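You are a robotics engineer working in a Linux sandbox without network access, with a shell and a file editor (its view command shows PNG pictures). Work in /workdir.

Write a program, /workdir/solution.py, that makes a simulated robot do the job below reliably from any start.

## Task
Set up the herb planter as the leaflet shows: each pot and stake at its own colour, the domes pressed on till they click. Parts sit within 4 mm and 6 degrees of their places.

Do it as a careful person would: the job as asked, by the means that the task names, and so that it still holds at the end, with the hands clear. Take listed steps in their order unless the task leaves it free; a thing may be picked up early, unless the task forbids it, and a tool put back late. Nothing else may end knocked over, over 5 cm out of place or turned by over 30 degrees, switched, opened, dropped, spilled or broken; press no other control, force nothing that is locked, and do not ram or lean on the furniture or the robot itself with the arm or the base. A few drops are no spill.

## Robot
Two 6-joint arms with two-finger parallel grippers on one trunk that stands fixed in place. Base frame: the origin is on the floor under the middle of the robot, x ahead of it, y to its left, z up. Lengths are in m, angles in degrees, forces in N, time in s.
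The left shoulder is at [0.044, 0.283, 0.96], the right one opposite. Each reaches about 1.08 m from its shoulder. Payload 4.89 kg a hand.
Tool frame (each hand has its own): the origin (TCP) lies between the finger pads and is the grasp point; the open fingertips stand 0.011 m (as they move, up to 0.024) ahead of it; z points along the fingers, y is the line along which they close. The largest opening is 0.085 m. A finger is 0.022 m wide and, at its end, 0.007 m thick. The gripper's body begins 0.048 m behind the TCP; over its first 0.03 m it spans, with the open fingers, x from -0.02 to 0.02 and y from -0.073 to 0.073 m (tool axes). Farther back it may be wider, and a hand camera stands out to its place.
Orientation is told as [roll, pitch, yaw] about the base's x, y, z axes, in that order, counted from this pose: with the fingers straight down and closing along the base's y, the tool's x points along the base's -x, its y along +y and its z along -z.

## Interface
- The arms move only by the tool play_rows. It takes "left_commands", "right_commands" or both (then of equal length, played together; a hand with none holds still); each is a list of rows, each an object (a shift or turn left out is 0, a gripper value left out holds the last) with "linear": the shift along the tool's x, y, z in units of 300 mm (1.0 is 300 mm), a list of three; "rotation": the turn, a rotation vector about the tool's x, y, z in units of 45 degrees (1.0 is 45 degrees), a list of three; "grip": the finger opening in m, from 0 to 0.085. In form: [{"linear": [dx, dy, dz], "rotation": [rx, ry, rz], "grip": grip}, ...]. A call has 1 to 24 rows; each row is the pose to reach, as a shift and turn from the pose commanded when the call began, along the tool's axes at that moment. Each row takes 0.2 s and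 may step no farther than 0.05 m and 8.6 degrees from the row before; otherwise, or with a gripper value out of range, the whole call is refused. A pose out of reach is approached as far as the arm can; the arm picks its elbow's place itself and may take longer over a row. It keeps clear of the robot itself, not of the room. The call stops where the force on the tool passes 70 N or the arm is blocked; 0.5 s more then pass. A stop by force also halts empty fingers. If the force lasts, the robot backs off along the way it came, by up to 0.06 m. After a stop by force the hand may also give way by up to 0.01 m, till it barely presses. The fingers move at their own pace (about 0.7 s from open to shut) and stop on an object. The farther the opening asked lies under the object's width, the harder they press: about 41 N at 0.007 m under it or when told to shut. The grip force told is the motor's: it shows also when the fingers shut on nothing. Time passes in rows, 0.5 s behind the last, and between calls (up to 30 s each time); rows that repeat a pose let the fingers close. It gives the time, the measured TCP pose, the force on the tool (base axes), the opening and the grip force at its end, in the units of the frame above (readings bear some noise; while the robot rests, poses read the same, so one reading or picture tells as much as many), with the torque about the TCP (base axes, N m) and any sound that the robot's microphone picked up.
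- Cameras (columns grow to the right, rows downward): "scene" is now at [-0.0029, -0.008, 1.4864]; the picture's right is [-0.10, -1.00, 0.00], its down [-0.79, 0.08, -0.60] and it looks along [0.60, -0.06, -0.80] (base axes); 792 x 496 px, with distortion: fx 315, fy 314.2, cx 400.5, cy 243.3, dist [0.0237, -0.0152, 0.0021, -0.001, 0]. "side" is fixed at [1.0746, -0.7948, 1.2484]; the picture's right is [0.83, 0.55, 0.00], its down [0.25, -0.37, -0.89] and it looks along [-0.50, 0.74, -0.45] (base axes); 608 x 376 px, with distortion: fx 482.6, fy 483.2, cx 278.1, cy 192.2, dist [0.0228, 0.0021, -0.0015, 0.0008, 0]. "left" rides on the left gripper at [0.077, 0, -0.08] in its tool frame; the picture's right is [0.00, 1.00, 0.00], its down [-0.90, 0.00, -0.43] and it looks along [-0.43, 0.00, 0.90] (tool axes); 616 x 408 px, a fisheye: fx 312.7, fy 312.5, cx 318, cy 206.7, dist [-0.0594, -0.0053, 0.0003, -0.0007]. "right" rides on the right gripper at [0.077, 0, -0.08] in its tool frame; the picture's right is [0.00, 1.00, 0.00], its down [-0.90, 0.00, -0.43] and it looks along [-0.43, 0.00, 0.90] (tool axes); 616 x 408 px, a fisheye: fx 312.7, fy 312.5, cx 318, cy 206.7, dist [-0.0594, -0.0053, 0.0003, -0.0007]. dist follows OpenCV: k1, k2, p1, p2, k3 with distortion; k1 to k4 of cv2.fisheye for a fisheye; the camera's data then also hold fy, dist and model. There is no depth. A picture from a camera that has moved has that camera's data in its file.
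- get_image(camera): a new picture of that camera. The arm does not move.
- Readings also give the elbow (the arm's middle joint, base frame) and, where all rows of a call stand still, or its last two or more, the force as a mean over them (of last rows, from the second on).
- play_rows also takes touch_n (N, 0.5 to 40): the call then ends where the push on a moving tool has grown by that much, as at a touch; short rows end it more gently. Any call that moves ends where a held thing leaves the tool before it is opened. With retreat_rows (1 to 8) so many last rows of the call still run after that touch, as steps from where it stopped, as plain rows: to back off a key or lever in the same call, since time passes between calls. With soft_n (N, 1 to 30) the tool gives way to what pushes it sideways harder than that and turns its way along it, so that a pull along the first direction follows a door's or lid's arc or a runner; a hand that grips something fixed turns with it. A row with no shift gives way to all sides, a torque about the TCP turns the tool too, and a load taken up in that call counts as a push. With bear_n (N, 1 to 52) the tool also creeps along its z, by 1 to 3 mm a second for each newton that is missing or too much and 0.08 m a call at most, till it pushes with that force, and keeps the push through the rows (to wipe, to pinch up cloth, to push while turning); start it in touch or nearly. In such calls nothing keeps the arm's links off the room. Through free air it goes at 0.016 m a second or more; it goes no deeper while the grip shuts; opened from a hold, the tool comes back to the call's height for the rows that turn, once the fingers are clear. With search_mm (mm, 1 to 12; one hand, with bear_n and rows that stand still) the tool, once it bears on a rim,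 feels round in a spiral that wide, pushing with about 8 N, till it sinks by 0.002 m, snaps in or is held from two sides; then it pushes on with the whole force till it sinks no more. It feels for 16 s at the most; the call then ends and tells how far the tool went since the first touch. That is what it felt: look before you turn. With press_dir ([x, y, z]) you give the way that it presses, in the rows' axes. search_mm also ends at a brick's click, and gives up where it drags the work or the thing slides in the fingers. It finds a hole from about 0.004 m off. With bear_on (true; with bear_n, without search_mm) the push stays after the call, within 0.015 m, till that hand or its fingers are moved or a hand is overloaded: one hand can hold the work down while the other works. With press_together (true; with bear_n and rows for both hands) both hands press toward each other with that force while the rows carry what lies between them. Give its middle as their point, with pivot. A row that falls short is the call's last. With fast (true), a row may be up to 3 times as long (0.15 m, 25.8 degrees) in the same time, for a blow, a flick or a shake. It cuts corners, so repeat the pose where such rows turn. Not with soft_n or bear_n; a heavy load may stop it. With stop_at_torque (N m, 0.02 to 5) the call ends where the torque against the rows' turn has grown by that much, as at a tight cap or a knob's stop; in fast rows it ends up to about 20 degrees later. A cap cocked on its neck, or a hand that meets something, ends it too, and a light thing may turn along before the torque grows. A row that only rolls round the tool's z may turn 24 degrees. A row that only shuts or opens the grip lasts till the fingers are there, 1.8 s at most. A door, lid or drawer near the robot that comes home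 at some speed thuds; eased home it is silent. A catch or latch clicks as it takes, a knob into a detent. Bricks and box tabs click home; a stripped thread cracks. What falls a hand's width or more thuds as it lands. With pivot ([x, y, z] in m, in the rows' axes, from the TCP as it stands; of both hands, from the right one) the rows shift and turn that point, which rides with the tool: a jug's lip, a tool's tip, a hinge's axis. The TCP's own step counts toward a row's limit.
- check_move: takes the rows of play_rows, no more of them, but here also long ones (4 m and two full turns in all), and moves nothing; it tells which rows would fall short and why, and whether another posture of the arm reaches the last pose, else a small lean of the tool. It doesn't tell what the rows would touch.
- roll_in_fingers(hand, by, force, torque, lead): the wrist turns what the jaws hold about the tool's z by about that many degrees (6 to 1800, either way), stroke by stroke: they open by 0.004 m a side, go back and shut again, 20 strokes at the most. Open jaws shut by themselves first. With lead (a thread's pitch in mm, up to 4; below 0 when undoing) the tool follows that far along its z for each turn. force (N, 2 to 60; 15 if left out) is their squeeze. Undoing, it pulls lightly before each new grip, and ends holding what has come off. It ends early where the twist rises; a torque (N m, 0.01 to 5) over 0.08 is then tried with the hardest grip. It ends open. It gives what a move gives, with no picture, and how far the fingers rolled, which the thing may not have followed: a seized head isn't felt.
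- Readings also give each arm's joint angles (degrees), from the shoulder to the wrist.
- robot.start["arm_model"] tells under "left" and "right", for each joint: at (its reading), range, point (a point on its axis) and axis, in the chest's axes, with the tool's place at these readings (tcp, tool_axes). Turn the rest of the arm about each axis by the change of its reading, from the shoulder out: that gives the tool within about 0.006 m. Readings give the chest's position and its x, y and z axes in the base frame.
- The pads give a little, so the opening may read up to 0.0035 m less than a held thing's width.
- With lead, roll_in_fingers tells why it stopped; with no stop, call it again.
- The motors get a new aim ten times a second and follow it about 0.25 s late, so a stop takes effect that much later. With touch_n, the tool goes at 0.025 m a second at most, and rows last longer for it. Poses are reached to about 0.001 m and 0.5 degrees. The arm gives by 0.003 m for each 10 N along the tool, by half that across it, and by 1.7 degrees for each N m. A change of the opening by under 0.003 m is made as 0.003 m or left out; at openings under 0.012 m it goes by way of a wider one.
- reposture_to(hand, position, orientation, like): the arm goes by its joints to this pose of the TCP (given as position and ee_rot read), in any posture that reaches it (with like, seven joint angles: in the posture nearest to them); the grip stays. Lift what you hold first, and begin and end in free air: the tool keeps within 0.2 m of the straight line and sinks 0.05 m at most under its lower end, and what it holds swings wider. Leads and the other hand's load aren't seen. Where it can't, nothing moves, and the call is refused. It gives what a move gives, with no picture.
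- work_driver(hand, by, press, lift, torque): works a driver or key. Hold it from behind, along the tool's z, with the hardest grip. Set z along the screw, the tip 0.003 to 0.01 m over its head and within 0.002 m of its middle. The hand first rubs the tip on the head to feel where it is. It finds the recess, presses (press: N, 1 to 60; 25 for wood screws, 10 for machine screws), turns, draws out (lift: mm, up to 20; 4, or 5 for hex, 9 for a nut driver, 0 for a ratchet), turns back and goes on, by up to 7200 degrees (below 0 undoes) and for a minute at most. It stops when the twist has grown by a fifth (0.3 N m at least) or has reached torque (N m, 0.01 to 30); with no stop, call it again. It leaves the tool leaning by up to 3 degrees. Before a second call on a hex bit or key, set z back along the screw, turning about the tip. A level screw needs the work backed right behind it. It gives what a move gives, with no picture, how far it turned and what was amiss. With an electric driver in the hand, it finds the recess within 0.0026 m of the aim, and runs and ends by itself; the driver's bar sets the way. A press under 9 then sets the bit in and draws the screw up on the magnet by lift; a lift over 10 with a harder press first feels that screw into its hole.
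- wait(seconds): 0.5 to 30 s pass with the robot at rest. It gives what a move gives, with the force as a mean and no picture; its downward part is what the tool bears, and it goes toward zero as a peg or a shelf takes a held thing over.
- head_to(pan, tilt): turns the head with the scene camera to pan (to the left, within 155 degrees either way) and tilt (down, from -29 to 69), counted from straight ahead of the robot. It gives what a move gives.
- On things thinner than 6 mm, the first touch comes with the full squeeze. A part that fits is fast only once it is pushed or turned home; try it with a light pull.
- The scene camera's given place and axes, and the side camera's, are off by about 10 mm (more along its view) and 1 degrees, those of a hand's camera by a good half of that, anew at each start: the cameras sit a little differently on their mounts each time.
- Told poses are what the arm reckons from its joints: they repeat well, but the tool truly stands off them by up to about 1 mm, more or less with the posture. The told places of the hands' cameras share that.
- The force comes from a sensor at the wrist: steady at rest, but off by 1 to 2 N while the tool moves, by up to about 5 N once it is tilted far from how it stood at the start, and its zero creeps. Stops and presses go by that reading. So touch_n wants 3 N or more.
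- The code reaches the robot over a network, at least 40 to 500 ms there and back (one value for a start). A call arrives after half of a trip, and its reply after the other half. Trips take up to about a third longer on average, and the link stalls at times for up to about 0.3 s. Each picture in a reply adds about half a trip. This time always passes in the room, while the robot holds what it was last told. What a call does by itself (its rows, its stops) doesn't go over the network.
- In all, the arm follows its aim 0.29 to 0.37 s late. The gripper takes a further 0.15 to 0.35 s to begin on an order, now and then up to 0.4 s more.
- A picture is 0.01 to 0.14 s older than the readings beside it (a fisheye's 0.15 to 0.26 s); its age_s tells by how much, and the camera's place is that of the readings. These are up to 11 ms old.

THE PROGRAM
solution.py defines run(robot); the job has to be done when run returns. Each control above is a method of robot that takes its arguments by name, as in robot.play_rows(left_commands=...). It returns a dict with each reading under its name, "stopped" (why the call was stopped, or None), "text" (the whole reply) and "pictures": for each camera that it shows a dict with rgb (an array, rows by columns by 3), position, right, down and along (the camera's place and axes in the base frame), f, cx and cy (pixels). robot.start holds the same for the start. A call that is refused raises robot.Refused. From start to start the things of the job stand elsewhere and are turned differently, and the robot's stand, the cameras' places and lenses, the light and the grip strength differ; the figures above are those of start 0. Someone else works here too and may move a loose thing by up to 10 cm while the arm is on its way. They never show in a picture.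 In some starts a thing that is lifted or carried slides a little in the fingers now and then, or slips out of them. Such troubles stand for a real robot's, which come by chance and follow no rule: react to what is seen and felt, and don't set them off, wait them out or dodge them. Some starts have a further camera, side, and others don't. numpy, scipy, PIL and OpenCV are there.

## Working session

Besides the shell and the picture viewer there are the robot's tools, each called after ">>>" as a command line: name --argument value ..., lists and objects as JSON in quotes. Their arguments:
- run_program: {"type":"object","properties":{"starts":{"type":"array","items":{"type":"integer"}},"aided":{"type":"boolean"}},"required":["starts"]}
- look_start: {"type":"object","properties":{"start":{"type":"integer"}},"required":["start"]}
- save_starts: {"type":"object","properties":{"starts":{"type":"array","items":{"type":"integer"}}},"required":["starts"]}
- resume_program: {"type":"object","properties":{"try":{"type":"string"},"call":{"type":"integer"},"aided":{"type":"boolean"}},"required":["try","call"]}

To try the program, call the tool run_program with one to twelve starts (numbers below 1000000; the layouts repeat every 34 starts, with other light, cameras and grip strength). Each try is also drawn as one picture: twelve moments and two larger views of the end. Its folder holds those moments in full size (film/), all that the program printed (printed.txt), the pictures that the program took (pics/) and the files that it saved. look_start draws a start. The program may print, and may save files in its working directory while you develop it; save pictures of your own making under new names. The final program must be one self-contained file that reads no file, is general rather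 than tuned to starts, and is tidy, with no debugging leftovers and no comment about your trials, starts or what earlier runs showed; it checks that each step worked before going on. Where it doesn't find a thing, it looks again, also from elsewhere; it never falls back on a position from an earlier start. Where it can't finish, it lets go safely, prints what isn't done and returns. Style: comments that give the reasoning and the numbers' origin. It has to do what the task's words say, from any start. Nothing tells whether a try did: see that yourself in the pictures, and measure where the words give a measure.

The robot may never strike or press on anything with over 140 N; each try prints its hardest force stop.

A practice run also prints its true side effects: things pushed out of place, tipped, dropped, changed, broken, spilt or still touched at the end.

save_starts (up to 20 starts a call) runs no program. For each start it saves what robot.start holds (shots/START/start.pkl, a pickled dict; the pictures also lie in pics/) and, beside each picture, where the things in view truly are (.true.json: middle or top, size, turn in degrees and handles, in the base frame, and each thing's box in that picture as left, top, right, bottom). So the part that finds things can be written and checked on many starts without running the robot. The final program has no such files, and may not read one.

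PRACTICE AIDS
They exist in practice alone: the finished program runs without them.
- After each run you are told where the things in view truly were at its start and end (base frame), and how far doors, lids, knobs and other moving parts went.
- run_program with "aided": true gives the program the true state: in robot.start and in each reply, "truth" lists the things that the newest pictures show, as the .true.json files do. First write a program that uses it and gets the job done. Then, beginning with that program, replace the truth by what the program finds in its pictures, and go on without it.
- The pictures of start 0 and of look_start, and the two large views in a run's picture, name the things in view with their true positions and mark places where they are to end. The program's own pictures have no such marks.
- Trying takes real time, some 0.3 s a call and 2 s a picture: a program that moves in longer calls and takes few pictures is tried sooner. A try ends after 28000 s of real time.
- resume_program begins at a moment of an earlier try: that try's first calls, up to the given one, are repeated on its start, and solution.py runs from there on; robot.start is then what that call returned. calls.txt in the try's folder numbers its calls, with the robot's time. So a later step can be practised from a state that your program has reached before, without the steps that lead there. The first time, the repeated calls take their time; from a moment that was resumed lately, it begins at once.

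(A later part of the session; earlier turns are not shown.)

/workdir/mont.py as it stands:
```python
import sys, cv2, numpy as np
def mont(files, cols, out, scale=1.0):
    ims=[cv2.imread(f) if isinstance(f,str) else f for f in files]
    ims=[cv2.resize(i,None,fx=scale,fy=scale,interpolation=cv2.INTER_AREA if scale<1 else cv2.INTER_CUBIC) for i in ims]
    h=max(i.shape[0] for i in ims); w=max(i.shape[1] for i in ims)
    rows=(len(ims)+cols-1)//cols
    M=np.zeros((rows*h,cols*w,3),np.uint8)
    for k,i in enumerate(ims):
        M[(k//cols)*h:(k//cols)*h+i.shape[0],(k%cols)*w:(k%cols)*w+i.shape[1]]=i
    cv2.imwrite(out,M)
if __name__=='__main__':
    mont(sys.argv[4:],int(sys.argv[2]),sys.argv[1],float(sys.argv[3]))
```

View /workdir/v/a.png

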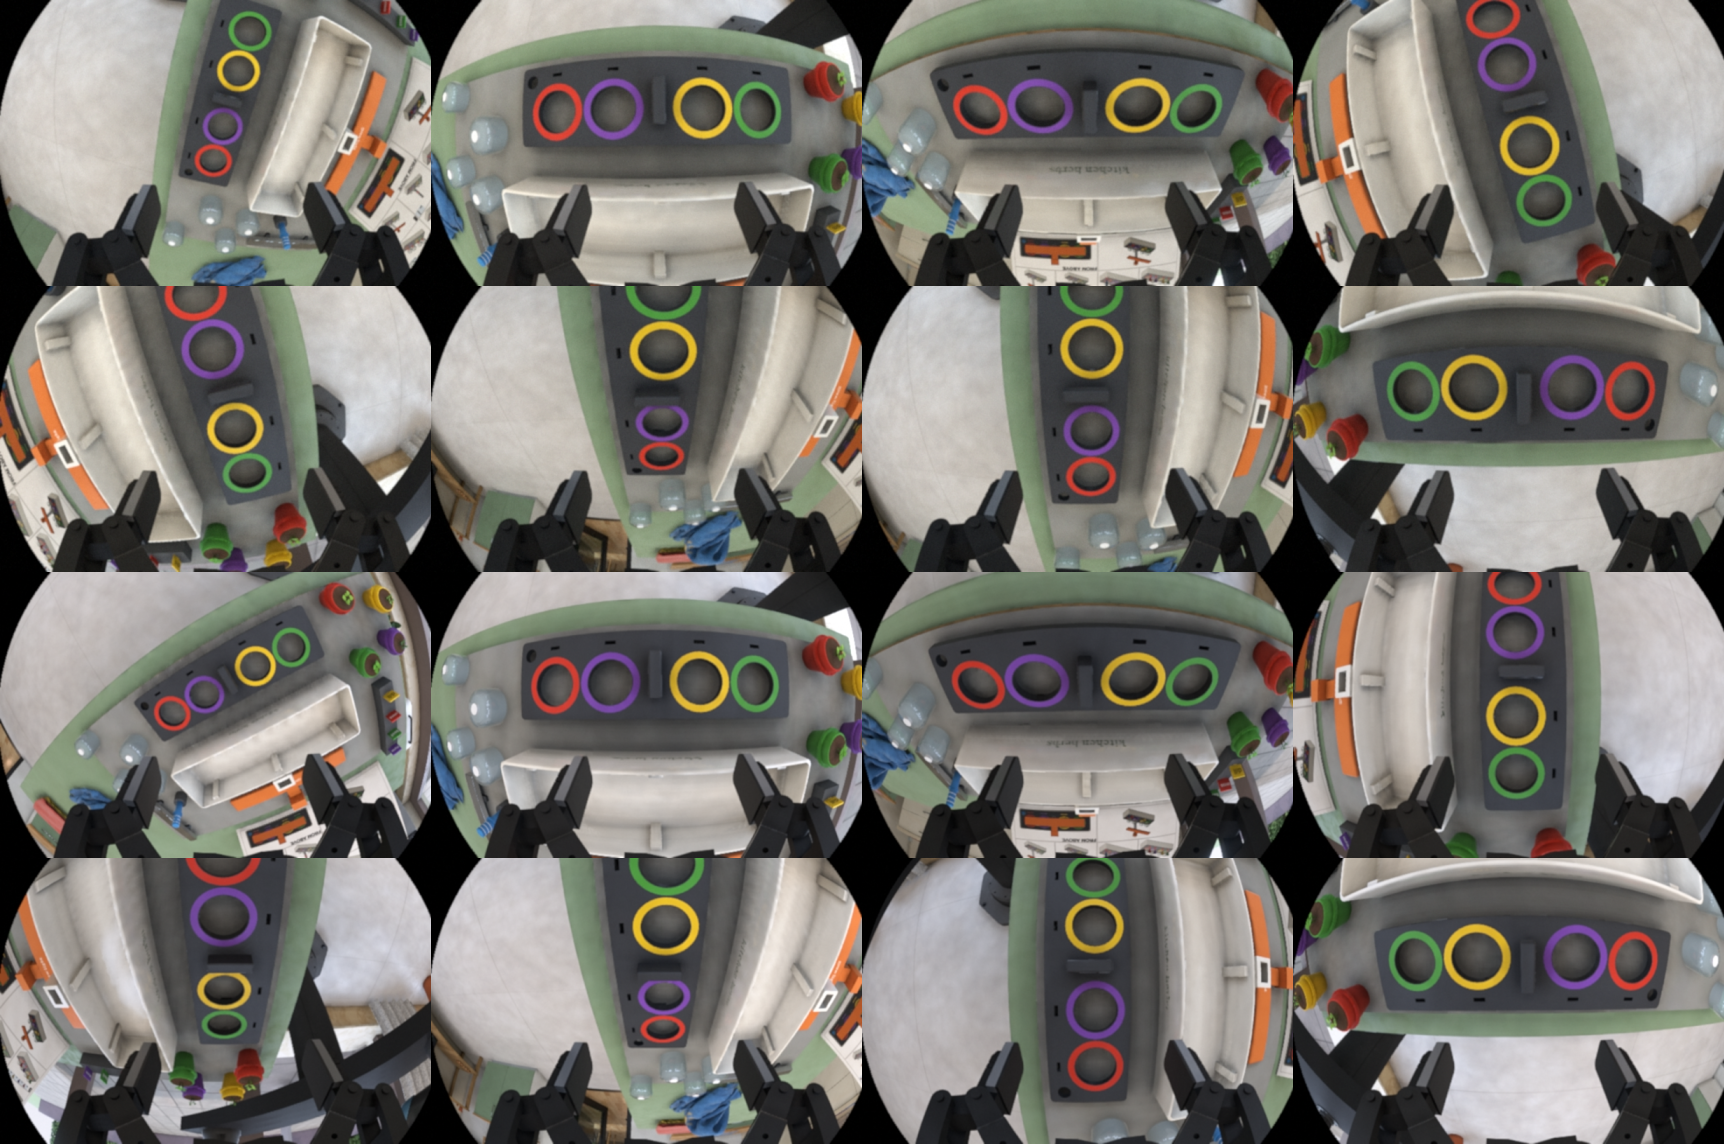

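```bash
cd /workdir && ls && wc -l src/*.py && cat src/a_geom.py src/b_parts.py
```

```text
cal2.npy
dev.py
dv.py
kin.py
lib0.py
lib1.py
m0.py
m2.pkl
mk.sh
mkdev.sh
mont.py
old
pics
runs
shots
solution.py
src
start0
t1.py
t2.py
t3.py
t4.py
t5.py
t6.py
t7.py
t8.py
truth.py
v
  144 src/a_geom.py
  158 src/b_parts.py
  247 src/c_vision.py
  138 src/d_arm.py
  366 src/e_job.py
   80 src/z_dev.py
 1133 total
"""Sets up the herb planter in the leaflet's order: deck, pots, domes, stakes, gauge, mast, lamp.

Lengths are in mm and angles in degrees; poses are 4x4 matrices. Only the Arm class talks to
the robot in its own units. The sizes of the parts were measured on the kit; where they lie is
found in the pictures each time.
"""
import collections
import dataclasses
import functools
import itertools

import cv2
import numpy as np
from scipy import ndimage
from scipy.spatial import ConvexHull
from scipy.spatial.transform import Rotation

# ---------------------------------------------------------------------------------- geometry

X, Y, Z = np.eye(3)
norm, inv = np.linalg.norm, np.linalg.inv


def pose(position=(0, 0, 0), axes=np.eye(3)):
    T = np.eye(4)
    T[:3, :3], T[:3, 3] = axes, position
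    return T


def shift(x=0, y=0, z=0):
    return pose((x, y, z))


def turn(axis, degrees=1.0):
    return pose(axes=Rotation.from_rotvec(np.multiply(axis, degrees), degrees=True).as_matrix())


def step(six):
    """A small move, given as a shift and a rotation vector."""
    return pose(six[:3]) @ turn(six[3:])


def rotvec(T):
    return Rotation.from_matrix(T[:3, :3]).as_rotvec(degrees=True)


def apply(T, points):
    return np.asarray(points, float) @ T[:3, :3].T + T[:3, 3]


def unit(v):
    return v / (norm(v, axis=-1, keepdims=True) + 1e-12)


def angle(a, b):
    return np.degrees(np.arccos(np.clip(unit(a) @ unit(b), -1, 1)))


def heading(T):
    return np.degrees(np.arctan2(T[1, 0], T[0, 0]))


def level(T):
    """The same place and heading, standing upright."""
    return pose(T[:3, 3]) @ turn(Z, heading(T))


# The tool with its fingers straight down, closing along y; its camera is then on the -x side.
DOWN = turn(Y, 180)


class Solid:
    """A convex piece of a thing: its bounding planes, and its edges cut into short bits.

    tone is the direction in RGB in which the piece differs from what lies round it, if known.
    """

    def __init__(self, corners, tone=(0, 0, 0), flat=False):
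        corners = np.array(corners, float)
        hull = ConvexHull(corners)
        normals = hull.equations[:, :3]
        self.planes, self.flat = np.unique(hull.equations.round(5), axis=0), flat
        bits = []
        for face, neighbours in enumerate(hull.neighbors):
            for k, other in enumerate(neighbours):
                if other > face and normals[face] @ normals[other] < 0.9999:
                    a, b = corners[np.delete(hull.simplices[face], k)]
                    n = int(np.ceil(norm(b - a) / 6))
                    bits += [(a + (b - a) * (i + 0.5) / n, (b - a) / n, normals[face],
                              normals[other], tone) for i in range(n)]
        self.bits = np.array(bits, float)

    def distance(self, points):
        """Never more than the true distance of each point; below zero inside."""
        return (points @ self.planes[:, :3].T + self.planes[:, 3]).max(1)

    def hides(self, points, eye, grow):
        """Whether the solid, grown by so much, lies between each point and the eye."""
        outside = points @ self.planes[:, :3].T + self.planes[:, 3] - grow
        rate = (eye - points) @ self.planes[:, :3].T + 1e-9
        cross = -outside / rate
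        enter = np.where(rate < 0, cross, 0).max(1).clip(0)
        return enter < np.where(rate > 0, cross, 1).min(1).clip(None, 1)


def box(xs, ys, zs, **look):
    return Solid(list(itertools.product(xs, ys, zs)), **look)


def circle(r, x=0, y=0, z=0, sides=36):
    a = np.linspace(0, 2 * np.pi, sides, endpoint=False)
    r = r * (1 + (np.pi / sides) ** 2 / 4)  # edge middles and corners then err equally
    return np.c_[x + r * np.cos(a), y + r * np.sin(a), z + 0 * a]


def oblong(width, depth, x=0, y=0, z=0):
    return np.array([(x + i * width / 2, y + j * depth / 2, z) for i in (-1, 1) for j in (-1, 1)])


def lathe(profile, sides=36, **look):
    """A round piece from its (radius, height) pairs."""
    return Solid(np.concatenate([circle(r, z=z, sides=sides) for r, z in profile]), **look)


def mark(outline, tone):
    """A printed patch or the mouth of a hole: only its outline shows, and only from above."""
    return Solid(np.r_[outline, [outline.mean(0) - Z]], tone, flat=True)


class Shape:
    def __init__(self, *solids):
        self.solids = [s for s in solids if not s.flat]
        self.bits = np.concatenate([s.bits for s in solids])
        self.points = self.bits[:, 0]
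        self.centre = (self.points.min(0) + self.points.max(0)) / 2
        self.radius = norm(self.points - self.centre, axis=1).max()

    def distance(self, points):
        return np.min([s.distance(points) for s in self.solids], 0)

    def hides(self, points, eye, grow):
        return np.any([s.hides(points, eye, grow) for s in self.solids], 0)


# ----------------------------------------------------------------------------------- the kit

def chroma(*rgb):
    return unit(np.array(rgb, float) - np.mean(rgb))


LIGHT = unit(np.ones(3))
TONE = {"green": chroma(50, 140, 45), "yellow": chroma(225, 180, 35),
        "purple": chroma(110, 55, 160), "red": chroma(200, 45, 40),
        "blue": chroma(45, 110, 175), "orange": chroma(225, 110, 45)}

# Deck frame: the middle of its top, x along the rings, y away from the stakes' slots.
RING_X = {"green": -108, "yellow": -45, "purple": 45, "red": 108}
RING_Y, SLOT_Y, GAUGE_XY = 8, -33, (141, -28)
DECK = Shape(
    box((-155, 155), (-45, 45), (-10, 0), tone=-LIGHT),
    box((-6, 6), (-18, 26), (0, 18)),
    mark(circle(7.5, *GAUGE_XY, sides=16), -LIGHT),
    *[mark(oblong(11, 3.6, x, SLOT_Y), -LIGHT) for x in RING_X.values()],
    *[mark(circle(r, x, RING_Y), sign * TONE[colour])
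      for colour, x in RING_X.items() for r, sign in ((30.5, 1), (23, -1))])

# Tank frame: the middle of its rim, y toward the mast's socket.
SOCKET_Y = 64.3
TANK = Shape(
    *[box((-159, 159), (47 * s, 50 * s), (-65, 0), tone=LIGHT) for s in (-1, 1)],
    *[box((156 * s, 159 * s), (-47, 47), (-65, 0), tone=LIGHT) for s in (-1, 1)],
    box((-17.25, 17.25), (50, SOCKET_Y + 14.25), (-65, 4), tone=LIGHT),
    mark(oblong(22.8, 14.8, 0, SOCKET_Y, 4), -LIGHT))
# The leaflet leans behind the kit; the hands keep out of this wedge (tank frame).
LEAFLET = Shape(Solid([(x, y, z) for x in (-240, 240) for y, z in ((245, -70), (350, 230), (360, -70))]))


# The other parts' frames: the middle of the foot, z up as the part stands in the planter.
def pot_shape(tone):
    return Shape(lathe([(16, 0), (22, 36)], tone=tone), lathe([(26, 36), (26, 41)], tone=tone),
                 lathe([(22, 41), (22, 52)], tone=tone), mark(circle(19.5, z=52), -tone))


def stake_shape(tone):
    return Shape(box((-5, 5), (-1.5, 1.5), (0, 30), tone=tone),
                 box((-15, 15), (-1.5, 1.5), (30, 56), tone=tone))


DOME = Shape(lathe([(25.3, 0), (25.3, 30), (24, 35.5), (20.5, 39.5), (15, 41.5)]),
             lathe([(7, 41), (7, 47)], sides=20, tone=LIGHT))
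GAUGE = Shape(lathe([(7, 0), (7, 89)], sides=20, tone=TONE["blue"]),
              lathe([(9.5, 55), (9.5, 59)], sides=20, tone=TONE["blue"]))
MAST = Shape(box((-11, 11), (-7, 7), (0, 200)))
LAMP = Shape(box((-17, 17), (-13, 13), (0, 34), tone=TONE["orange"]),
             box((-14, 14), (-38, -13), (0, 12), tone=TONE["orange"]),
             box((-135, 135), (-74.7, -36.7), (0, 12), tone=TONE["orange"]))


# ------------------------------------------------------------------------------- the gripper

def fingertip(opening):
    """How far the tips stand ahead of the TCP: 11 mm open, 24 mm shut, on 57.5 mm links."""
    return np.sqrt(57.5 ** 2 - (opening / 2 - 5.5) ** 2) - 33


@functools.lru_cache(None)
def gripper(opening):
    """The hand's shape in the tool frame: body, wrist, camera bracket, fingers and links."""
    pad, tip, span = opening / 2, fingertip(opening), min(73, 64 + opening / 7)
    solids = [box((-20, 20), (-span, span), (-90, -48)), lathe([(40, -200), (40, -85)], sides=12),
              box((-55, 98), (-25, 25), (-125, -82))]
    finger = [(0, 0), (7, 0), (13.5, 8), (13.5, 38), (0, 38)]  # (off the pad, behind the tip)
    link = [(0, 36), (14, 24), (32, 40), (span - pad, tip + 48), (12 - pad, tip + 48)]
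    for side in (-1, 1):
        for outline, half in ((finger, 11), (link, 19)):
            solids.append(Solid([(x, side * (pad + y), tip - z)
                                 for x in (-half, half) for y, z in outline]))
    return Shape(*solids)


# ------------------------------------------------------------------------------- the parts

Grasp = collections.namedtuple("Grasp", "tool width squeeze cost")


def grasps(point, below, width, closings, leans, give=85, cost=0):
    """Tool poses in a part's frame, aimed at a point, with the fingers' lowest corner so far
    below it. They close along the part's y turned by a closing, to give mm under the width."""
    found = []
    for lean, closing in itertools.product(leans, closings):
        bite = (below - 11 * abs(np.sin(np.radians(lean)))) / np.cos(np.radians(lean))
        tool = (shift(*point) @ turn(Z, closing) @ turn(Y, lean) @ DOWN
                @ shift(z=bite - fingertip(width)))
        found.append(Grasp(tool, width, max(0, width - give), cost + 0.2 * abs(lean)))
    return found


@dataclasses.dataclass(eq=False)
class Part:
    name: str
    shape: Shape
    cue: str            # what it stands out by in a picture
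    rest: np.ndarray    # how it lies on the board, from the board's top
    cut: float          # a height over the board at which its outline is plain
    tilt: float         # how far it may lean from that
    base: "Part" = None  # what it goes into
    seat: np.ndarray = None  # its place in the base's frame
    depth: float = 0    # its way from the first possible touch to the seat
    hover: float = 0    # a height over the seat from which its foot and the hole both show
    play: tuple = ()    # half its clearance along x and y
    grasps: list = ()
    twins: tuple = (np.eye(4),)  # the turns that leave it looking the same
    pose: np.ndarray = None
    views: list = ()    # the views that show it at that pose
    placed: bool = False

    @property
    def centre(self):
        return apply(self.pose, self.shape.centre)

    @property
    def goal(self):
        return self.base.pose @ self.seat


ROUND = tuple(turn(Z, a) for a in range(0, 360, 10))
BAR = tuple(end @ turn(Z, a) for end in (np.eye(4), shift(z=200) @ turn(X, 180)) for a in (0, 180))


def make_parts():
    """The tank, then the parts in the order of the leaflet."""
    flat = np.eye(4)
    tank = Part("tank", TANK, "light", shift(z=65), 63, 0.1)
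    deck = Part("deck", DECK, "dark", shift(z=18), 16, 0.2, tank, shift(z=1), 9, 25, (1, 2),
                grasps((0, 2, 10), 7, 12, (90, 270), (0, -15, 15)))
    pots = [Part(f"{colour} pot", pot_shape(TONE[colour]), colour, flat, 39, 3,
                 deck, shift(x, RING_Y, -36), 36, 50, (1, 1),
                 grasps((0, 0, 47), 5, 44, (0,), (0, -15, 15), give=3), ROUND)
            for colour, x in RING_X.items()]
    # A dome has to pass over the seedling, 29 mm above the pot's flange.
    domes = [Part(f"dome for the {colour} pot", DOME, "light", flat, 25, 10,
                  deck, shift(x, RING_Y, 5), 11, 42, (1, 1),
                  grasps((0, 0, 26), 11, 50, (0,), range(-45, 46, 15), give=3), ROUND)
             for colour, x in RING_X.items()]
    # Held by their edges, the stakes leave the fingers room beside the domes.
    stakes = [Part(f"{colour} stake", stake_shape(TONE[colour]), colour, flat, 45, 1,
                   deck, shift(x, SLOT_Y, -30), 30, 42, (0.5, 0.3),
                   grasps((0, 0, 47), 8, 30, (90, 270), (0, -15, 15, -30, 30), give=3))
              for colour, x in RING_X.items()]
    gauge = Part("gauge", GAUGE, "blue", flat, 70, 1, deck, shift(*GAUGE_XY, -55), 55, 67, (0.45, 0.45),
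                 grasps((0, 0, 82), 8, 14, (0,), (0, -15, 15, -30, 30)), ROUND)
    # Taken at 45 degrees, the lying mast stands upright after half a roll of the wrist.
    mast = Part("mast", MAST, "dark", shift(z=15) @ turn(X, 90), 20, 0.3,
                tank, shift(0, SOCKET_Y, -35), 39, 51, (0.4, 0.4),
                grasps((0, 0, 135), 11.5, 22, (90,), (-45,)), BAR)
    # Closing across the bar, the flat pads carry the lamp's overhang.
    lamp = Part("lamp", LAMP, "orange", flat, 10, 0.5, mast, shift(z=169), 31, 80, (0.4, 0.4),
                grasps((0, 0, 25), 11, 26, (0, 180), range(-30, 31, 15))
                + grasps((0, 0, 22), 12, 34, (90, 270), range(-30, 31, 15), cost=8))
    return [tank, deck, *pots, *domes, *stakes, gauge, mast, lamp]
```

```bash
cd /workdir && cat src/c_vision.py
```

```text
# ------------------------------------------------------------------------------------ seeing

def balanced(rgb):
    """Takes out the colour cast, judged by the pixels that are grey or white under some light."""
    some = rgb[::6, ::6].reshape(-1, 3)
    red, green, blue = some.T
    grey = ((abs(2 * green - red - blue) < 0.15 * green) & (abs(red - blue) < 0.4 * green)
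            & (green > 80) & (some.max(1) < 250))
    return rgb / np.median(some[grey] / green[grey, None], 0) if grey.sum() > 100 else rgb


class View:
    """A picture with its camera. A hand camera's pose is corrected by its arm's mount."""

    def __init__(self, picture, arm=None, opening=85):
        self.rgb = balanced(picture["rgb"].astype(np.float32))
        axes = np.c_[picture["right"], picture["down"], picture["along"]]
        self.told = pose(np.multiply(picture["position"], 1000),
                         Rotation.from_matrix(axes).as_matrix())
        self.focal = np.array([picture["f"], picture.get("fy", picture["f"])])
        self.middle = np.array([picture["cx"], picture["cy"]])
        self.dist = np.r_[picture.get("dist", []), np.zeros(5)]
        self.fisheye = picture.get("model") == "fisheye"
        self.arm, self.opening = arm, int(round(opening))

    @property
    def camera(self):
        return self.told @ self.arm.mount if self.arm else self.told

    def pixels(self, q):
        """The pixels of points that are given in the camera's frame (OpenCV's lens models)."""
        k = self.dist
        if self.fisheye:
            r = np.hypot(q[..., 0], q[..., 1]) + 1e-9
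            t = np.arctan2(r, q[..., 2])
            xy = q[..., :2] * (t * np.polyval([k[3], k[2], k[1], k[0], 1], t * t) / r)[..., None]
        else:
            x, y = np.moveaxis(q[..., :2] / q[..., 2:].clip(1), -1, 0).clip(-2, 2)
            r2 = x * x + y * y
            g = np.polyval([k[4], k[1], k[0], 1], r2)
            xy = np.stack([x * g + 2 * k[2] * x * y + k[3] * (r2 + 2 * x * x),
                           y * g + k[2] * (r2 + 2 * y * y) + 2 * k[3] * x * y], -1)
        return xy * self.focal + self.middle

    def project(self, points):
        return self.pixels(apply(inv(self.camera), points))

    def inside(self, px):
        ok = ((px > 4) & (px < np.array(self.rgb.shape[1::-1]) - 5)).all(-1)
        # A fisheye's picture goes dark about 305 px from its middle.
        return ok & (norm(px - self.middle, axis=-1) < 295) if self.fisheye else ok

    def sample(self, px):
        grid = px.reshape(len(px), -1, 2).astype(np.float32)
        out = cv2.remap(self.rgb, grid, None, cv2.INTER_LINEAR, borderMode=cv2.BORDER_REPLICATE)
        return out.reshape(px.shape[:-1] + (3,))

    def sees(self, points, others=()):
        """Whether points are in the picture and not behind the fingers or the other things."""
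        ok = self.inside(self.project(points))
        if self.arm:
            others = [*others, (gripper(self.opening), self.told @ inv(CAMERA))]
        eye = self.camera[:3, 3]
        for shape, T in others:
            back = inv(T)
            ok[ok] = ~shape.hides(apply(back, points[ok]), apply(back, eye), 1.0)
        return ok


# The hand camera in the tool frame, as the robot tells it.
CAMERA = shift(77, 0, -79.5) @ turn(Y, -25.48) @ turn(Z, 90)


def outline(view, shape, T, others):
    """The bits of a shape's edges that should show in a view: outlines and sharp creases."""
    eye = apply(inv(T), view.camera[:3, 3])
    middle, _, n1, n2, _ = shape.bits.transpose(1, 0, 2)
    front1, front2 = (((eye - middle) * n).sum(1) > 0 for n in (n1, n2))
    rim = front1 != front2
    keep = rim | front1 & ((n1 * n2).sum(1) < 0.5)
    bits = shape.bits[keep]
    bits[~rim[keep], 4] = 0
    bits = bits[~shape.hides(bits[:, 0], eye, -0.2)]
    return bits[view.sees(apply(T, bits[:, 0]), others)]


def edge_peaks(view, bits, T, reach):
    """Looks across each bit for colour steps. Gives its pixel, its normal, and the offsets
    and strengths (0 to 1, lessened for bits under 6 px long) of the strongest steps."""
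    middle, along, n1, n2, tone = bits.transpose(1, 0, 2)
    px = view.project(apply(T, middle))
    along = view.project(apply(T, middle + along / 2)) - view.project(apply(T, middle - along / 2))
    normal = unit(along)[:, ::-1] * (1, -1)
    outward = view.project(apply(T, middle + unit(n1 + n2) * 0.1)) - px
    normal *= np.where((normal * outward).sum(1) < 0, -1, 1)[:, None]
    offsets = np.arange(-reach - 2, reach + 2.1, 0.5)
    lines = px[:, None] + offsets[:, None] * normal[:, None]
    profile = np.mean([view.sample(lines + along[:, None] * f) for f in (-.4, -.2, 0, .2, .4)], 0)
    slope = 2 * ndimage.gaussian_filter1d(profile, 1.5, axis=1, order=1, mode="nearest")
    slope = np.where(tone.any(1)[:, None], -(slope * tone[:, None]).sum(2), norm(slope, axis=2))
    before, here, after = slope[:, 3:-5], slope[:, 4:-4], slope[:, 5:-3]
    height = np.where((here > before) & (here >= after), here - 1, 0).clip(0)  # 1: the grain
    exact = offsets[4:-4] + (after - before) / (4 * (2 * here - before - after).clip(1e-6))
    best = np.argsort(-height, 1)[:, :2 + int(reach) // 4]
    height, exact = (np.take_along_axis(a, best, 1) for a in (height, exact))
    return px, normal, exact.clip(-reach, reach), height / (height + 6), (norm(along, axis=1) / 6).clip(0, 1)


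class Fit:
    """Moves a shape till its edges lie on the colour steps in the views.

    spread tells how far the guess may be off, along and about the axes of the frame pivot.
    With mount_spread the camera's mount is fitted as well. The results are pose, mount,
    and support: for each view, how much of the expected edges is there (0 to 1).
    """

    def __init__(self, views, shape, guess, spread, pivot=None, others=(), mount_spread=(0,) * 6):
        self.views, self.shape, self.guess, self.others = views, shape, guess, others
        self.pivot = guess @ pose(shape.centre) if pivot is None else pivot
        spread = np.r_[spread, mount_spread]
        self.basis = np.diag(spread)[spread > 0]
        x = np.zeros(len(self.basis))
        for wide in (True, False, False):
            x = self.improve(x, wide)
        self.pose, self.mount = self.placed(x)
        self.quality = self.support @ self.seen / max(self.seen.sum(), 6)

    def placed(self, x):
        move = x @ self.basis
        return self.pivot @ step(move[:6]) @ inv(self.pivot) @ self.guess, step(move[6:])

    def improve(self, x, wide):
        places = [self.placed(x + d) for d in np.r_[[0 * x], np.eye(len(x)) * 0.01]]
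        rows = []
        for k, view in enumerate(self.views):
            poses = [view.camera @ inv(view.camera @ mount) @ T for T, mount in places]
            bits = outline(view, self.shape, poses[0], self.others)
            if len(bits) > 2:
                px = np.array([view.project(apply(T, bits[:, 0])) for T in poses])
                rows.append((k, bits, poses[0], (px[1:] - px[0]) / 0.01))
        self.support, self.seen = np.zeros((2, len(self.views)))
        if not rows:
            return x
        # The first search reaches as far as twice the spread carries the edges.
        carry = np.median(np.concatenate([norm(r[3], axis=0).max(1) for r in rows]))
        reach = np.clip(2 * carry, 4, 40).round() if wide else 3
        found = []
        for k, bits, T, motion in rows:
            _, normal, offset, strength, size = edge_peaks(self.views[k], bits, T, reach)
            found.append(((motion * normal).sum(2).T, offset, strength * size[:, None], size,
                          np.full(len(bits), k)))
        J, offset, strength, size, index = map(np.concatenate, zip(*found))
        # Each try is drawn toward the steps near it, by a pull that narrows to 0.7 px.
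        tries = np.random.default_rng(0).normal(size=(48 if wide else 1, len(x)))
        tries[0] = 0
        for width in np.geomspace(max(reach / 5, 1.2), 0.7, 12 if wide else 6):
            near = strength * np.exp(-0.5 * ((offset - (tries @ J.T)[..., None]) / width) ** 2)
            weight, target = near.max(2), offset[np.arange(len(J)), near.argmax(2)]
            weight /= 2 * width ** 2
            A = (J.T * weight[:, None]) @ J + np.eye(len(x))
            tries = np.linalg.solve(A, ((weight * target) @ J - x)[..., None])[..., 0]
        match = near.max(2)
        best = np.argmax(match.sum(1) - ((x + tries) ** 2).sum(1))
        self.seen = np.bincount(index, size, len(self.views))
        self.support = np.bincount(index, match[best], len(self.views)) / self.seen.clip(1)
        return x + tries[best]


CELL = 3  # mm; about one pixel of the head camera on the table


def cue(rgb, name):
    """How much each colour looks like the name: one of TONE, "light" or "dark"."""
    if name not in TONE:
        # Blue tells clear plastic and white from both the grey board and a coloured table.
        return np.log(rgb[..., 2] + 10) * (1 if name == "light" else -1)
    likeness = unit(rgb - rgb.mean(-1, keepdims=True)) @ np.array(list(TONE.values())).T
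    hue = (likeness.argmax(-1) == list(TONE).index(name)) & (likeness.max(-1) > 0.9)
    return hue * ((np.ptp(rgb, axis=-1) / (rgb.max(-1) + 10) - 0.3) / 0.2).clip(0, 1)


def level_grid(centre, half):
    line = np.arange(-(half // CELL), half // CELL + 1) * CELL
    return np.stack(np.meshgrid(line, line, [0], indexing="ij"), -1)[:, :, 0] + centre


def cue_map(views, name, grid, others=()):
    """The views' mean cue on a level grid. Only things at that height line up in all views."""
    total, count = np.zeros((2,) + grid.shape[:2])
    coarse = grid[::4, ::4]
    for view in views:
        seen = view.sees(coarse.reshape(-1, 3), others).reshape(coarse.shape[:2])
        seen = np.kron(ndimage.binary_erosion(seen), np.ones((4, 4)))[:len(grid), :len(grid)]
        # Steep, near views count most: in them a thing hides little beside it.
        way = view.camera[:3, 3] - grid
        weight = seen * (way[..., 2].clip(0) / (way ** 2).sum(-1)) ** 4
        total += weight * cue(view.sample(view.project(grid)), name)
        count += weight
    if count.any():
        total = np.where(count > 0, total / count.clip(1e-30), total.sum() / count.sum())
    return total.astype(np.float32)


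def peaks(score, count, apart):
    tops = np.argwhere(score == ndimage.maximum_filter(score, 2 * apart // CELL + 1))
    return [tuple(p) for p in tops[np.argsort(-score[tuple(tops.T)])[:count]]]


def spot_deck(view, centre, half):
    """Finds the row of four coloured rings. Its length in the picture gives its height."""
    grid = level_grid(centre, half)
    ring = (abs(norm(level_grid(0, 36), axis=-1) - 27) < 7).astype(np.float32)
    maps = {colour: cv2.filter2D(cue_map([view], colour, grid), -1, ring / ring.sum())
            for colour in RING_X}
    best, found = 0.1, None  # a ring fills about half of its band
    for green, red in itertools.product(peaks(maps["green"], 8, 30), peaks(maps["red"], 8, 30)):
        row = np.subtract(red, green) / (RING_X["red"] - RING_X["green"])
        middle, scale = np.add(red, green) / 2, 1 / (CELL * norm(row) + 1e-9)
        score = min(maps[c][tuple(np.round(middle + x * row).astype(int))]
                    for c, x in RING_X.items())
        if score > best and 0.75 < scale < 1.3:
            eye = view.camera[:3, 3]
            place = eye + scale * ((grid[green] + grid[red]) / 2 - eye)
            best, found = score, (pose(place) @ turn(Z, np.degrees(np.arctan2(row[1], row[0])))
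                                  @ shift(y=-RING_Y))
    return found


def spot(views, shape, name, rest, height, headings, centre, half, others, count):
    """Likely poses of a shape that lies as in rest, turned to one of the headings: where its
    level cut at that height stands out most from the band round it."""
    grid = level_grid((*centre[:2], height), half)
    seen = cue_map(views, name, grid, others)
    patch = level_grid(Z * height, shape.radius + 15)
    rest = shift(*-apply(rest, shape.centre)[:2]) @ rest
    scores = []
    for yaw in headings:
        gap = shape.distance(apply(inv(turn(Z, yaw) @ rest), patch.reshape(-1, 3)))
        inside = (gap < 1).reshape(patch.shape[:2])
        away = ndimage.distance_transform_edt(~inside) * CELL
        band = (away > 4) & (away < 13)
        scores.append(cv2.filter2D(seen, -1, (inside / inside.sum() - band / band.sum())))
    score, which = np.max(scores, 0), np.argmax(scores, 0)
    return [(score[p], shift(*grid[p][:2]) @ turn(Z, headings[which[p]]) @ rest)
            for p in peaks(score, count, 24)]
```

```bash
cd /workdir && cat src/d_arm.py src/z_dev.py dev.py
```

```text
# ------------------------------------------------------------------------------------ moving

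class Trouble(Exception):
    """A step didn't work out."""


def raised(T, by):
    return shift(z=by) @ T


class Arm:
    """One arm with its gripper and camera."""

    def __init__(self, robot, side):
        self.robot, self.side = robot, side
        self.mount = np.eye(4)
        self.heard = []
        self.read(robot.start)
        model = robot.start["arm_model"][side]
        used = [0, 1, 3, 4, 5, 6]  # the model's third joint is a dummy
        chest = pose(np.multiply(robot.start["chest position"], 1000),
                     np.transpose(robot.start["chest axes"]))
        self.zero, self.limits = np.array(model["at"])[used], np.array(model["range"])[used]
        self.pivots = apply(chest, np.multiply(model["point"], 1000)[used])
        self.axes = unit(np.array(model["axis"])[used] @ chest[:3, :3].T)
        self.rest = chest @ pose(np.multiply(model["tcp"], 1000), np.transpose(model["tool_axes"]))

    def read(self, reply):
        side = self.side
        axes = Rotation.from_euler("xyz", reply[side + "_ee_rot"], degrees=True).as_matrix()
        self.tool = pose(np.multiply(reply[side + "_position"], 1000), axes) @ DOWN
        self.opening = 1000 * reply[side + "_opening"]
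        self.force = np.array(reply[side + "_contact_force"])
        self.joints = np.delete(reply[side + "_joint angles"], 2)
        self.heard += [line for line in reply["text"].splitlines() if line.startswith("heard")]

    def forward(self, joints):
        """For rows of joint angles: the tool's poses, and the joints' places and axes."""
        T = np.tile(np.eye(4), (len(joints), 1, 1))
        places, axes = [], []
        for pivot, axis, change in zip(self.pivots, self.axes, (joints - self.zero).T):
            places.append(T[:, :3, :3] @ pivot + T[:, :3, 3])
            axes.append(T[:, :3, :3] @ axis)
            link = np.tile(np.eye(4), (len(joints), 1, 1))
            link[:, :3, :3] = Rotation.from_rotvec(np.outer(change, axis), degrees=True).as_matrix()
            link[:, :3, 3] = pivot - link[:, :3, :3] @ pivot
            T = T @ link
        return T @ self.rest, np.stack(places, 1), np.stack(axes, 1)

    def solve(self, poses):
        """Joint angles for tool poses, elbow up and hand down, and which of them are usable."""
        poses = np.array(poses)
        out = poses[:, :2, 3] - self.pivots[0, :2]
        q = np.tile([0.0, 10, 90, 100, 90, 0], (len(poses), 1))
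        # The arms are mirror images; each hand stands some 14 degrees inside its arm's plane.
        way = np.sign(self.axes[0, 2])
        q[:, 0] = way * np.degrees(np.arctan2(out[:, 1], out[:, 0])) - 14
        q[:, 5] = q[:, 0] - way * np.degrees(np.arctan2(-poses[:, 0, 1], poses[:, 1, 1]))
        for _ in range(20):
            T, places, axes = self.forward(q)
            twist = Rotation.from_matrix(poses[:, :3, :3] @ T[:, :3, :3].transpose(0, 2, 1))
            # 300 mm, the hand's length, makes turns comparable with shifts.
            error = np.c_[poses[:, :3, 3] - T[:, :3, 3], 300 * twist.as_rotvec()]
            J = np.concatenate([np.cross(axes, T[:, None, :3, 3] - places), 300 * axes], 2)
            change = np.linalg.solve(J @ J.transpose(0, 2, 1) + 100 * np.eye(6), J @ error[..., None])
            q += np.degrees(change[..., 0]).clip(-25, 25)
            q[:, 2] = q[:, 2].clip(*self.limits[2])
        q[:, 5] = (q[:, 5] + 180) % 360 - 180
        usable = ((q > self.limits[:, 0] + 6) & (q < self.limits[:, 1] - 6)).all(1)
        return q, usable & (norm(error, axis=1) < 1) & (abs(q[:, 4] - 90) < 60)

    def strain(self, poses):
        """What speaks against these tool poses: infinite out of reach, else little where the
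        elbow is neither stretched nor folded and the wrist is near the middle of its roll."""
        q, usable = self.solve(poses)
        cost = 0.2 * (abs(q[:, 2] - 85) - 40).clip(0) + 0.02 * abs(q[:, 5])
        return np.where(usable, cost, np.inf)

    def play(self, poses, grip=None, **options):
        """Plays tool poses as rows. Gives why it stopped early, or None."""
        while poses:
            rows = []
            for T in poses[:24]:
                move = inv(self.tool) @ T
                rows.append({"linear": (move[:3, 3] / 300).tolist(),
                             "rotation": (rotvec(move) / 45).tolist()})
                if grip is not None:
                    rows[-1]["grip"] = float(np.clip(grip, 0, 85)) / 1000
            reply = self.robot.play_rows(**{self.side + "_commands": rows}, **options)
            self.read(reply)
            if reply["stopped"]:
                return reply["stopped"]
            poses = poses[24:]
        return None

    def move(self, *waypoints, pace=40, settle=0, **options):
        """Goes straight from pose to pose, pace mm and at most 7 degrees a row."""
        poses, last = [], self.tool
        for T in waypoints:
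            leg = inv(last) @ T
            six = np.r_[leg[:3, 3], rotvec(leg)]
            n = int(max(norm(six[:3]) / pace, norm(six[3:]) / 7)) + 1
            poses += [last @ step(six * k / n) for k in range(1, n + 1)]
            last = T
        return self.play(poses + [last] * settle, **options)

    def go(self, *waypoints, **options):
        """A move through free air, which has to arrive."""
        why = self.move(*waypoints, **options)
        miss = inv(self.tool) @ waypoints[-1]
        if why or norm(miss[:3, 3]) > 30 or norm(rotvec(miss)) > 5:
            raise Trouble(f"the {self.side} hand didn't arrive ({why})")

    def feel(self, goal, force=4):
        """Moves gently till it touches (3 mm rows; 4 N is just over the sensor's drift).
        Gives how far it stayed short of the goal."""
        self.move(goal, pace=3, touch_n=force)
        return norm((self.tool - goal)[:3, 3])

    def grip(self, opening):
        self.play([self.tool], grip=opening)

    def travel(self, goal, height, **options):
        """Up to the height, across and down. On the way across, the tool turns as it would
        with the joints moving evenly, so that the wrist never runs into the end of its roll."""
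        ends = [raised(T, max(0, height - T[2, 3])) for T in (self.tool, goal)]
        q = self.solve(ends)[0]
        q[0, 5] += 360 * np.round((self.joints[5] - q[0, 5]) / 360)
        n = int(abs(q[1] - q[0]).max() / 30) + 2
        across = self.forward(np.linspace(q[0], q[1], n))[0]
        across[:, :3, 3] = np.linspace(ends[0][:3, 3], ends[1][:3, 3], n)
        self.go(ends[0], *across[1:-1], ends[1], goal, **options)

    def look(self):
        picture = self.robot.get_image(camera=self.side)["pictures"][self.side]
        return View(picture, self, self.opening)




# ---- development hooks
import pickle, time, traceback
np.set_printoptions(suppress=True, precision=1, linewidth=200, floatmode='fixed')
DEV = dict(log=open('log.txt', 'w'), shots=[], events=[], truth={}, t=0, calls=0, job=None, K=None)
NAMES = {'green': 'basil', 'yellow': 'dill', 'purple': 'thyme', 'red': 'cress'}
def _log(*a):
    print(f"[{DEV['calls']} {DEV['t']:.0f}s p{len(DEV['shots'])-1}]", *a, file=DEV['log'], flush=True)
def _true(part, T):
    n = part.name.split()
    key = 'clear dome' if n[0] == 'dome' else {'deck': 'pot deck', 'gauge': 'water gauge', 'mast': 'lamp mast', 'lamp': 'grow lamp', 'tank': 'none'}.get(n[0]) or NAMES[n[0]] + (' seedling pot' if n[1] == 'pot' else ' stake')
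    c = apply(T, {'pot': (0, 0, 35), 'deck': (0, 0, 4)}.get(n[-1] if n[0] != 'dome' else '', part.shape.centre))
    m = [x for x in DEV['truth'] if x['name'] == key]
    if not m: return ''
    x = min(m, key=lambda x: norm(np.multiply(x['centre'], 1e3) - c))
    return f"ERR{DEV['K'][:3, :3].T @ (c - np.multiply(x['centre'], 1e3))} t{x['tilt']} y{x['yaw'] - heading(DEV['K']):.0f}"
def _uv(T):
    L = inv(DEV['K']) @ T
    return f"{L[:3, 3]} t{angle(L[:3, 2], Z):.1f} y{heading(L):.1f}"
def _tool(T):
    L = inv(DEV['K']) @ T
    return f"{L[:3, 3]} r{rotvec(L @ inv(DOWN)).round()}"
def note(what, part, *a):
    if DEV['K'] is None:
        DEV['K'] = shift(z=-DEV['job'].deck.pose[2, 3]) @ level(DEV['job'].deck.pose)
    ev = dict(what=what, part=part.name, shot=len(DEV['shots']) - 1, call=DEV['calls'], poses={p.name: p.pose for p in DEV['job'].parts}, board=DEV['job'].board, K=DEV['K'])
    if a and isinstance(a[0], Fit):
        f = a[0]; ev.update(pose=f.pose, guess=f.guess, views=[getattr(v, 'index', -1) for v in f.views], support=f.support)
        more = ''
        if what == 'held':
            e = inv(a[1].tool) @ f.pose @ inv(a[2]); more = f"slide{e[:3, 3]}{rotvec(e)}"; ev.update(tool=a[1].tool, held=a[2])
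        if what == 'check': more = f"off{a[1][:3, 3]}{rotvec(a[1])}"
        if what == 'base': e = inv(part.pose) @ f.pose; more = f"d{e[:3, 3]}{rotvec(e)}"
        if what == 'candidate': more = f"score {a[1]:.2f}"
        if what == 'calibrated': m = DEV['job'].active.mount; more = f"{m[:3, 3]}{rotvec(m)}"
        _log(what, part.name, _uv(f.pose), f"q{f.quality:.2f}", (f.support * 100).astype(int), more, _true(part, f.pose))
    elif what == 'plan':
        _log(what, part.name, f"cost {a[0]:.1f}", a[1].side, _tool(a[3]), '->', _tool(a[4]))
    elif what == 'peck':
        _log(what, part.name, a[0], a[1], 'F', a[2].force, f'op {a[2].opening:.1f}', a[2].heard)
    elif what in ('gripped', 'pressed'):
        _log(what, part.name, _tool(a[0].tool), 'F', a[0].force, f'op {a[0].opening:.1f}', a[0].heard, *a[1:])
    else:
        _log(what, part.name, *a)
    DEV['events'].append(ev)
_print = print
def print(*a, **k):
    _print(*a, **k)
    if not k: _log('PRINT', *a)
class _Robot:
    def __init__(s, r): s.r, s.start = r, r.start
    def __getattr__(s, n):
        f = getattr(s.r, n)
        if n == 'Refused': return f
        def call(**k):
            r = f(**k); DEV['calls'] += 1; DEV['t'] = r.get('time_s', DEV['t'])
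            if r.get('truth'): DEV['truth'] = r['truth']
            if n == 'play_rows':
                extra = [l for l in r['text'].split('\n') if not l.startswith(('time_s', 'left_', 'right_', 'chest', 'head', 'left joints', 'right joints')) and 'changed by as much' not in l]
                if extra: _log('TEXT', extra)
            if n == 'get_image':
                p = dict(r['pictures'][k['camera']]); name = f"s{len(DEV['shots']):03d}.png"; cv2.imwrite(name, p.pop('rgb')[..., ::-1])
                DEV['shots'].append(dict(pic=p, file=name, camera=k['camera'], truth=r.get('truth')))
            return r
        return call
_look = Arm.look
def look(s):
    v = _look(s); v.index = len(DEV['shots']) - 1; DEV['shots'][-1].update(opening=s.opening, tool=s.tool, mount=s.mount); return v
Arm.look = look
_init = Job.__init__
def init(s, r): DEV['job'] = s; _init(s, r); DEV['arms'] = list(s.arms)
Job.__init__ = init
_run = run
def run(robot):
    t = time.time()
    try: _run(_Robot(robot))
    except Exception: print(traceback.format_exc())
    pickle.dump(dict(shots=DEV['shots'], events=DEV['events'], mounts={a.side: a.mount for a in DEV['arms']}, start={k: v for k, v in robot.start.items() if k != 'pictures'}), open('dev.pkl', 'wb'))
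    _print(f"real {time.time() - t:.0f}s cpu {time.process_time():.0f}s shots {len(DEV['shots'])}")
import glob,pickle,json,time,os
src=''.join(open(f).read() for f in sorted(glob.glob('/workdir/src/[a-y]_*.py')))
exec(compile(src,'sol','exec'))
from mont import mont
np.set_printoptions(suppress=True,precision=2,linewidth=170)
class FA:
    def __init__(s,m=None): s.mount=np.eye(4) if m is None else m
def draw(v,shape,T,others=(),zoom=4,pad=14,size=None,lines=True):
    b=outline(v,shape,T,others); c=v.project(apply(T,shape.points))
    ok=v.inside(c); c=c[ok] if ok.any() else np.array([[300,200.]])
    lo=np.maximum(c.min(0)-pad,0).astype(int); hi=np.minimum(c.max(0)+pad,v.rgb.shape[1::-1]).astype(int)
    if size: zoom=size/max(hi-lo)
    im=cv2.resize(v.rgb[lo[1]:hi[1],lo[0]:hi[0],::-1].clip(0,255).astype(np.uint8),None,fx=zoom,fy=zoom,interpolation=cv2.INTER_CUBIC)
    if lines:
        for m,a in zip(b[:,0],b[:,1]):
            p=((v.project(apply(T,[m-a*.2,m+a*.2]))-lo+.5)*zoom-.5)*16
            cv2.line(im,tuple(p[0].astype(int)),tuple(p[1].astype(int)),(255,255,0),1,cv2.LINE_AA,4)
    return im
K2=shift(575,-125,0)@turn(Z,-45)
def show(T,K=K2):
    L=inv(K)@T; return f'{L[:3,3]} r{rotvec(L)}'
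A2={'left':FA(),'right':FA()}
def L(n,run='005_start2',h=None,op=85):
    d=pickle.load(open(f'runs/{run}/{n}.pkl','rb'))
    h=h or ('right' if n[:4] in('calR','gaug','mast','dome') else 'left')
    v=View(d['pic'],A2[h],op); v.name=n; return v
if os.path.exists('/workdir/m2.pkl'):
    for h,m in pickle.load(open('/workdir/m2.pkl','rb')).items(): A2[h].mount=m
```

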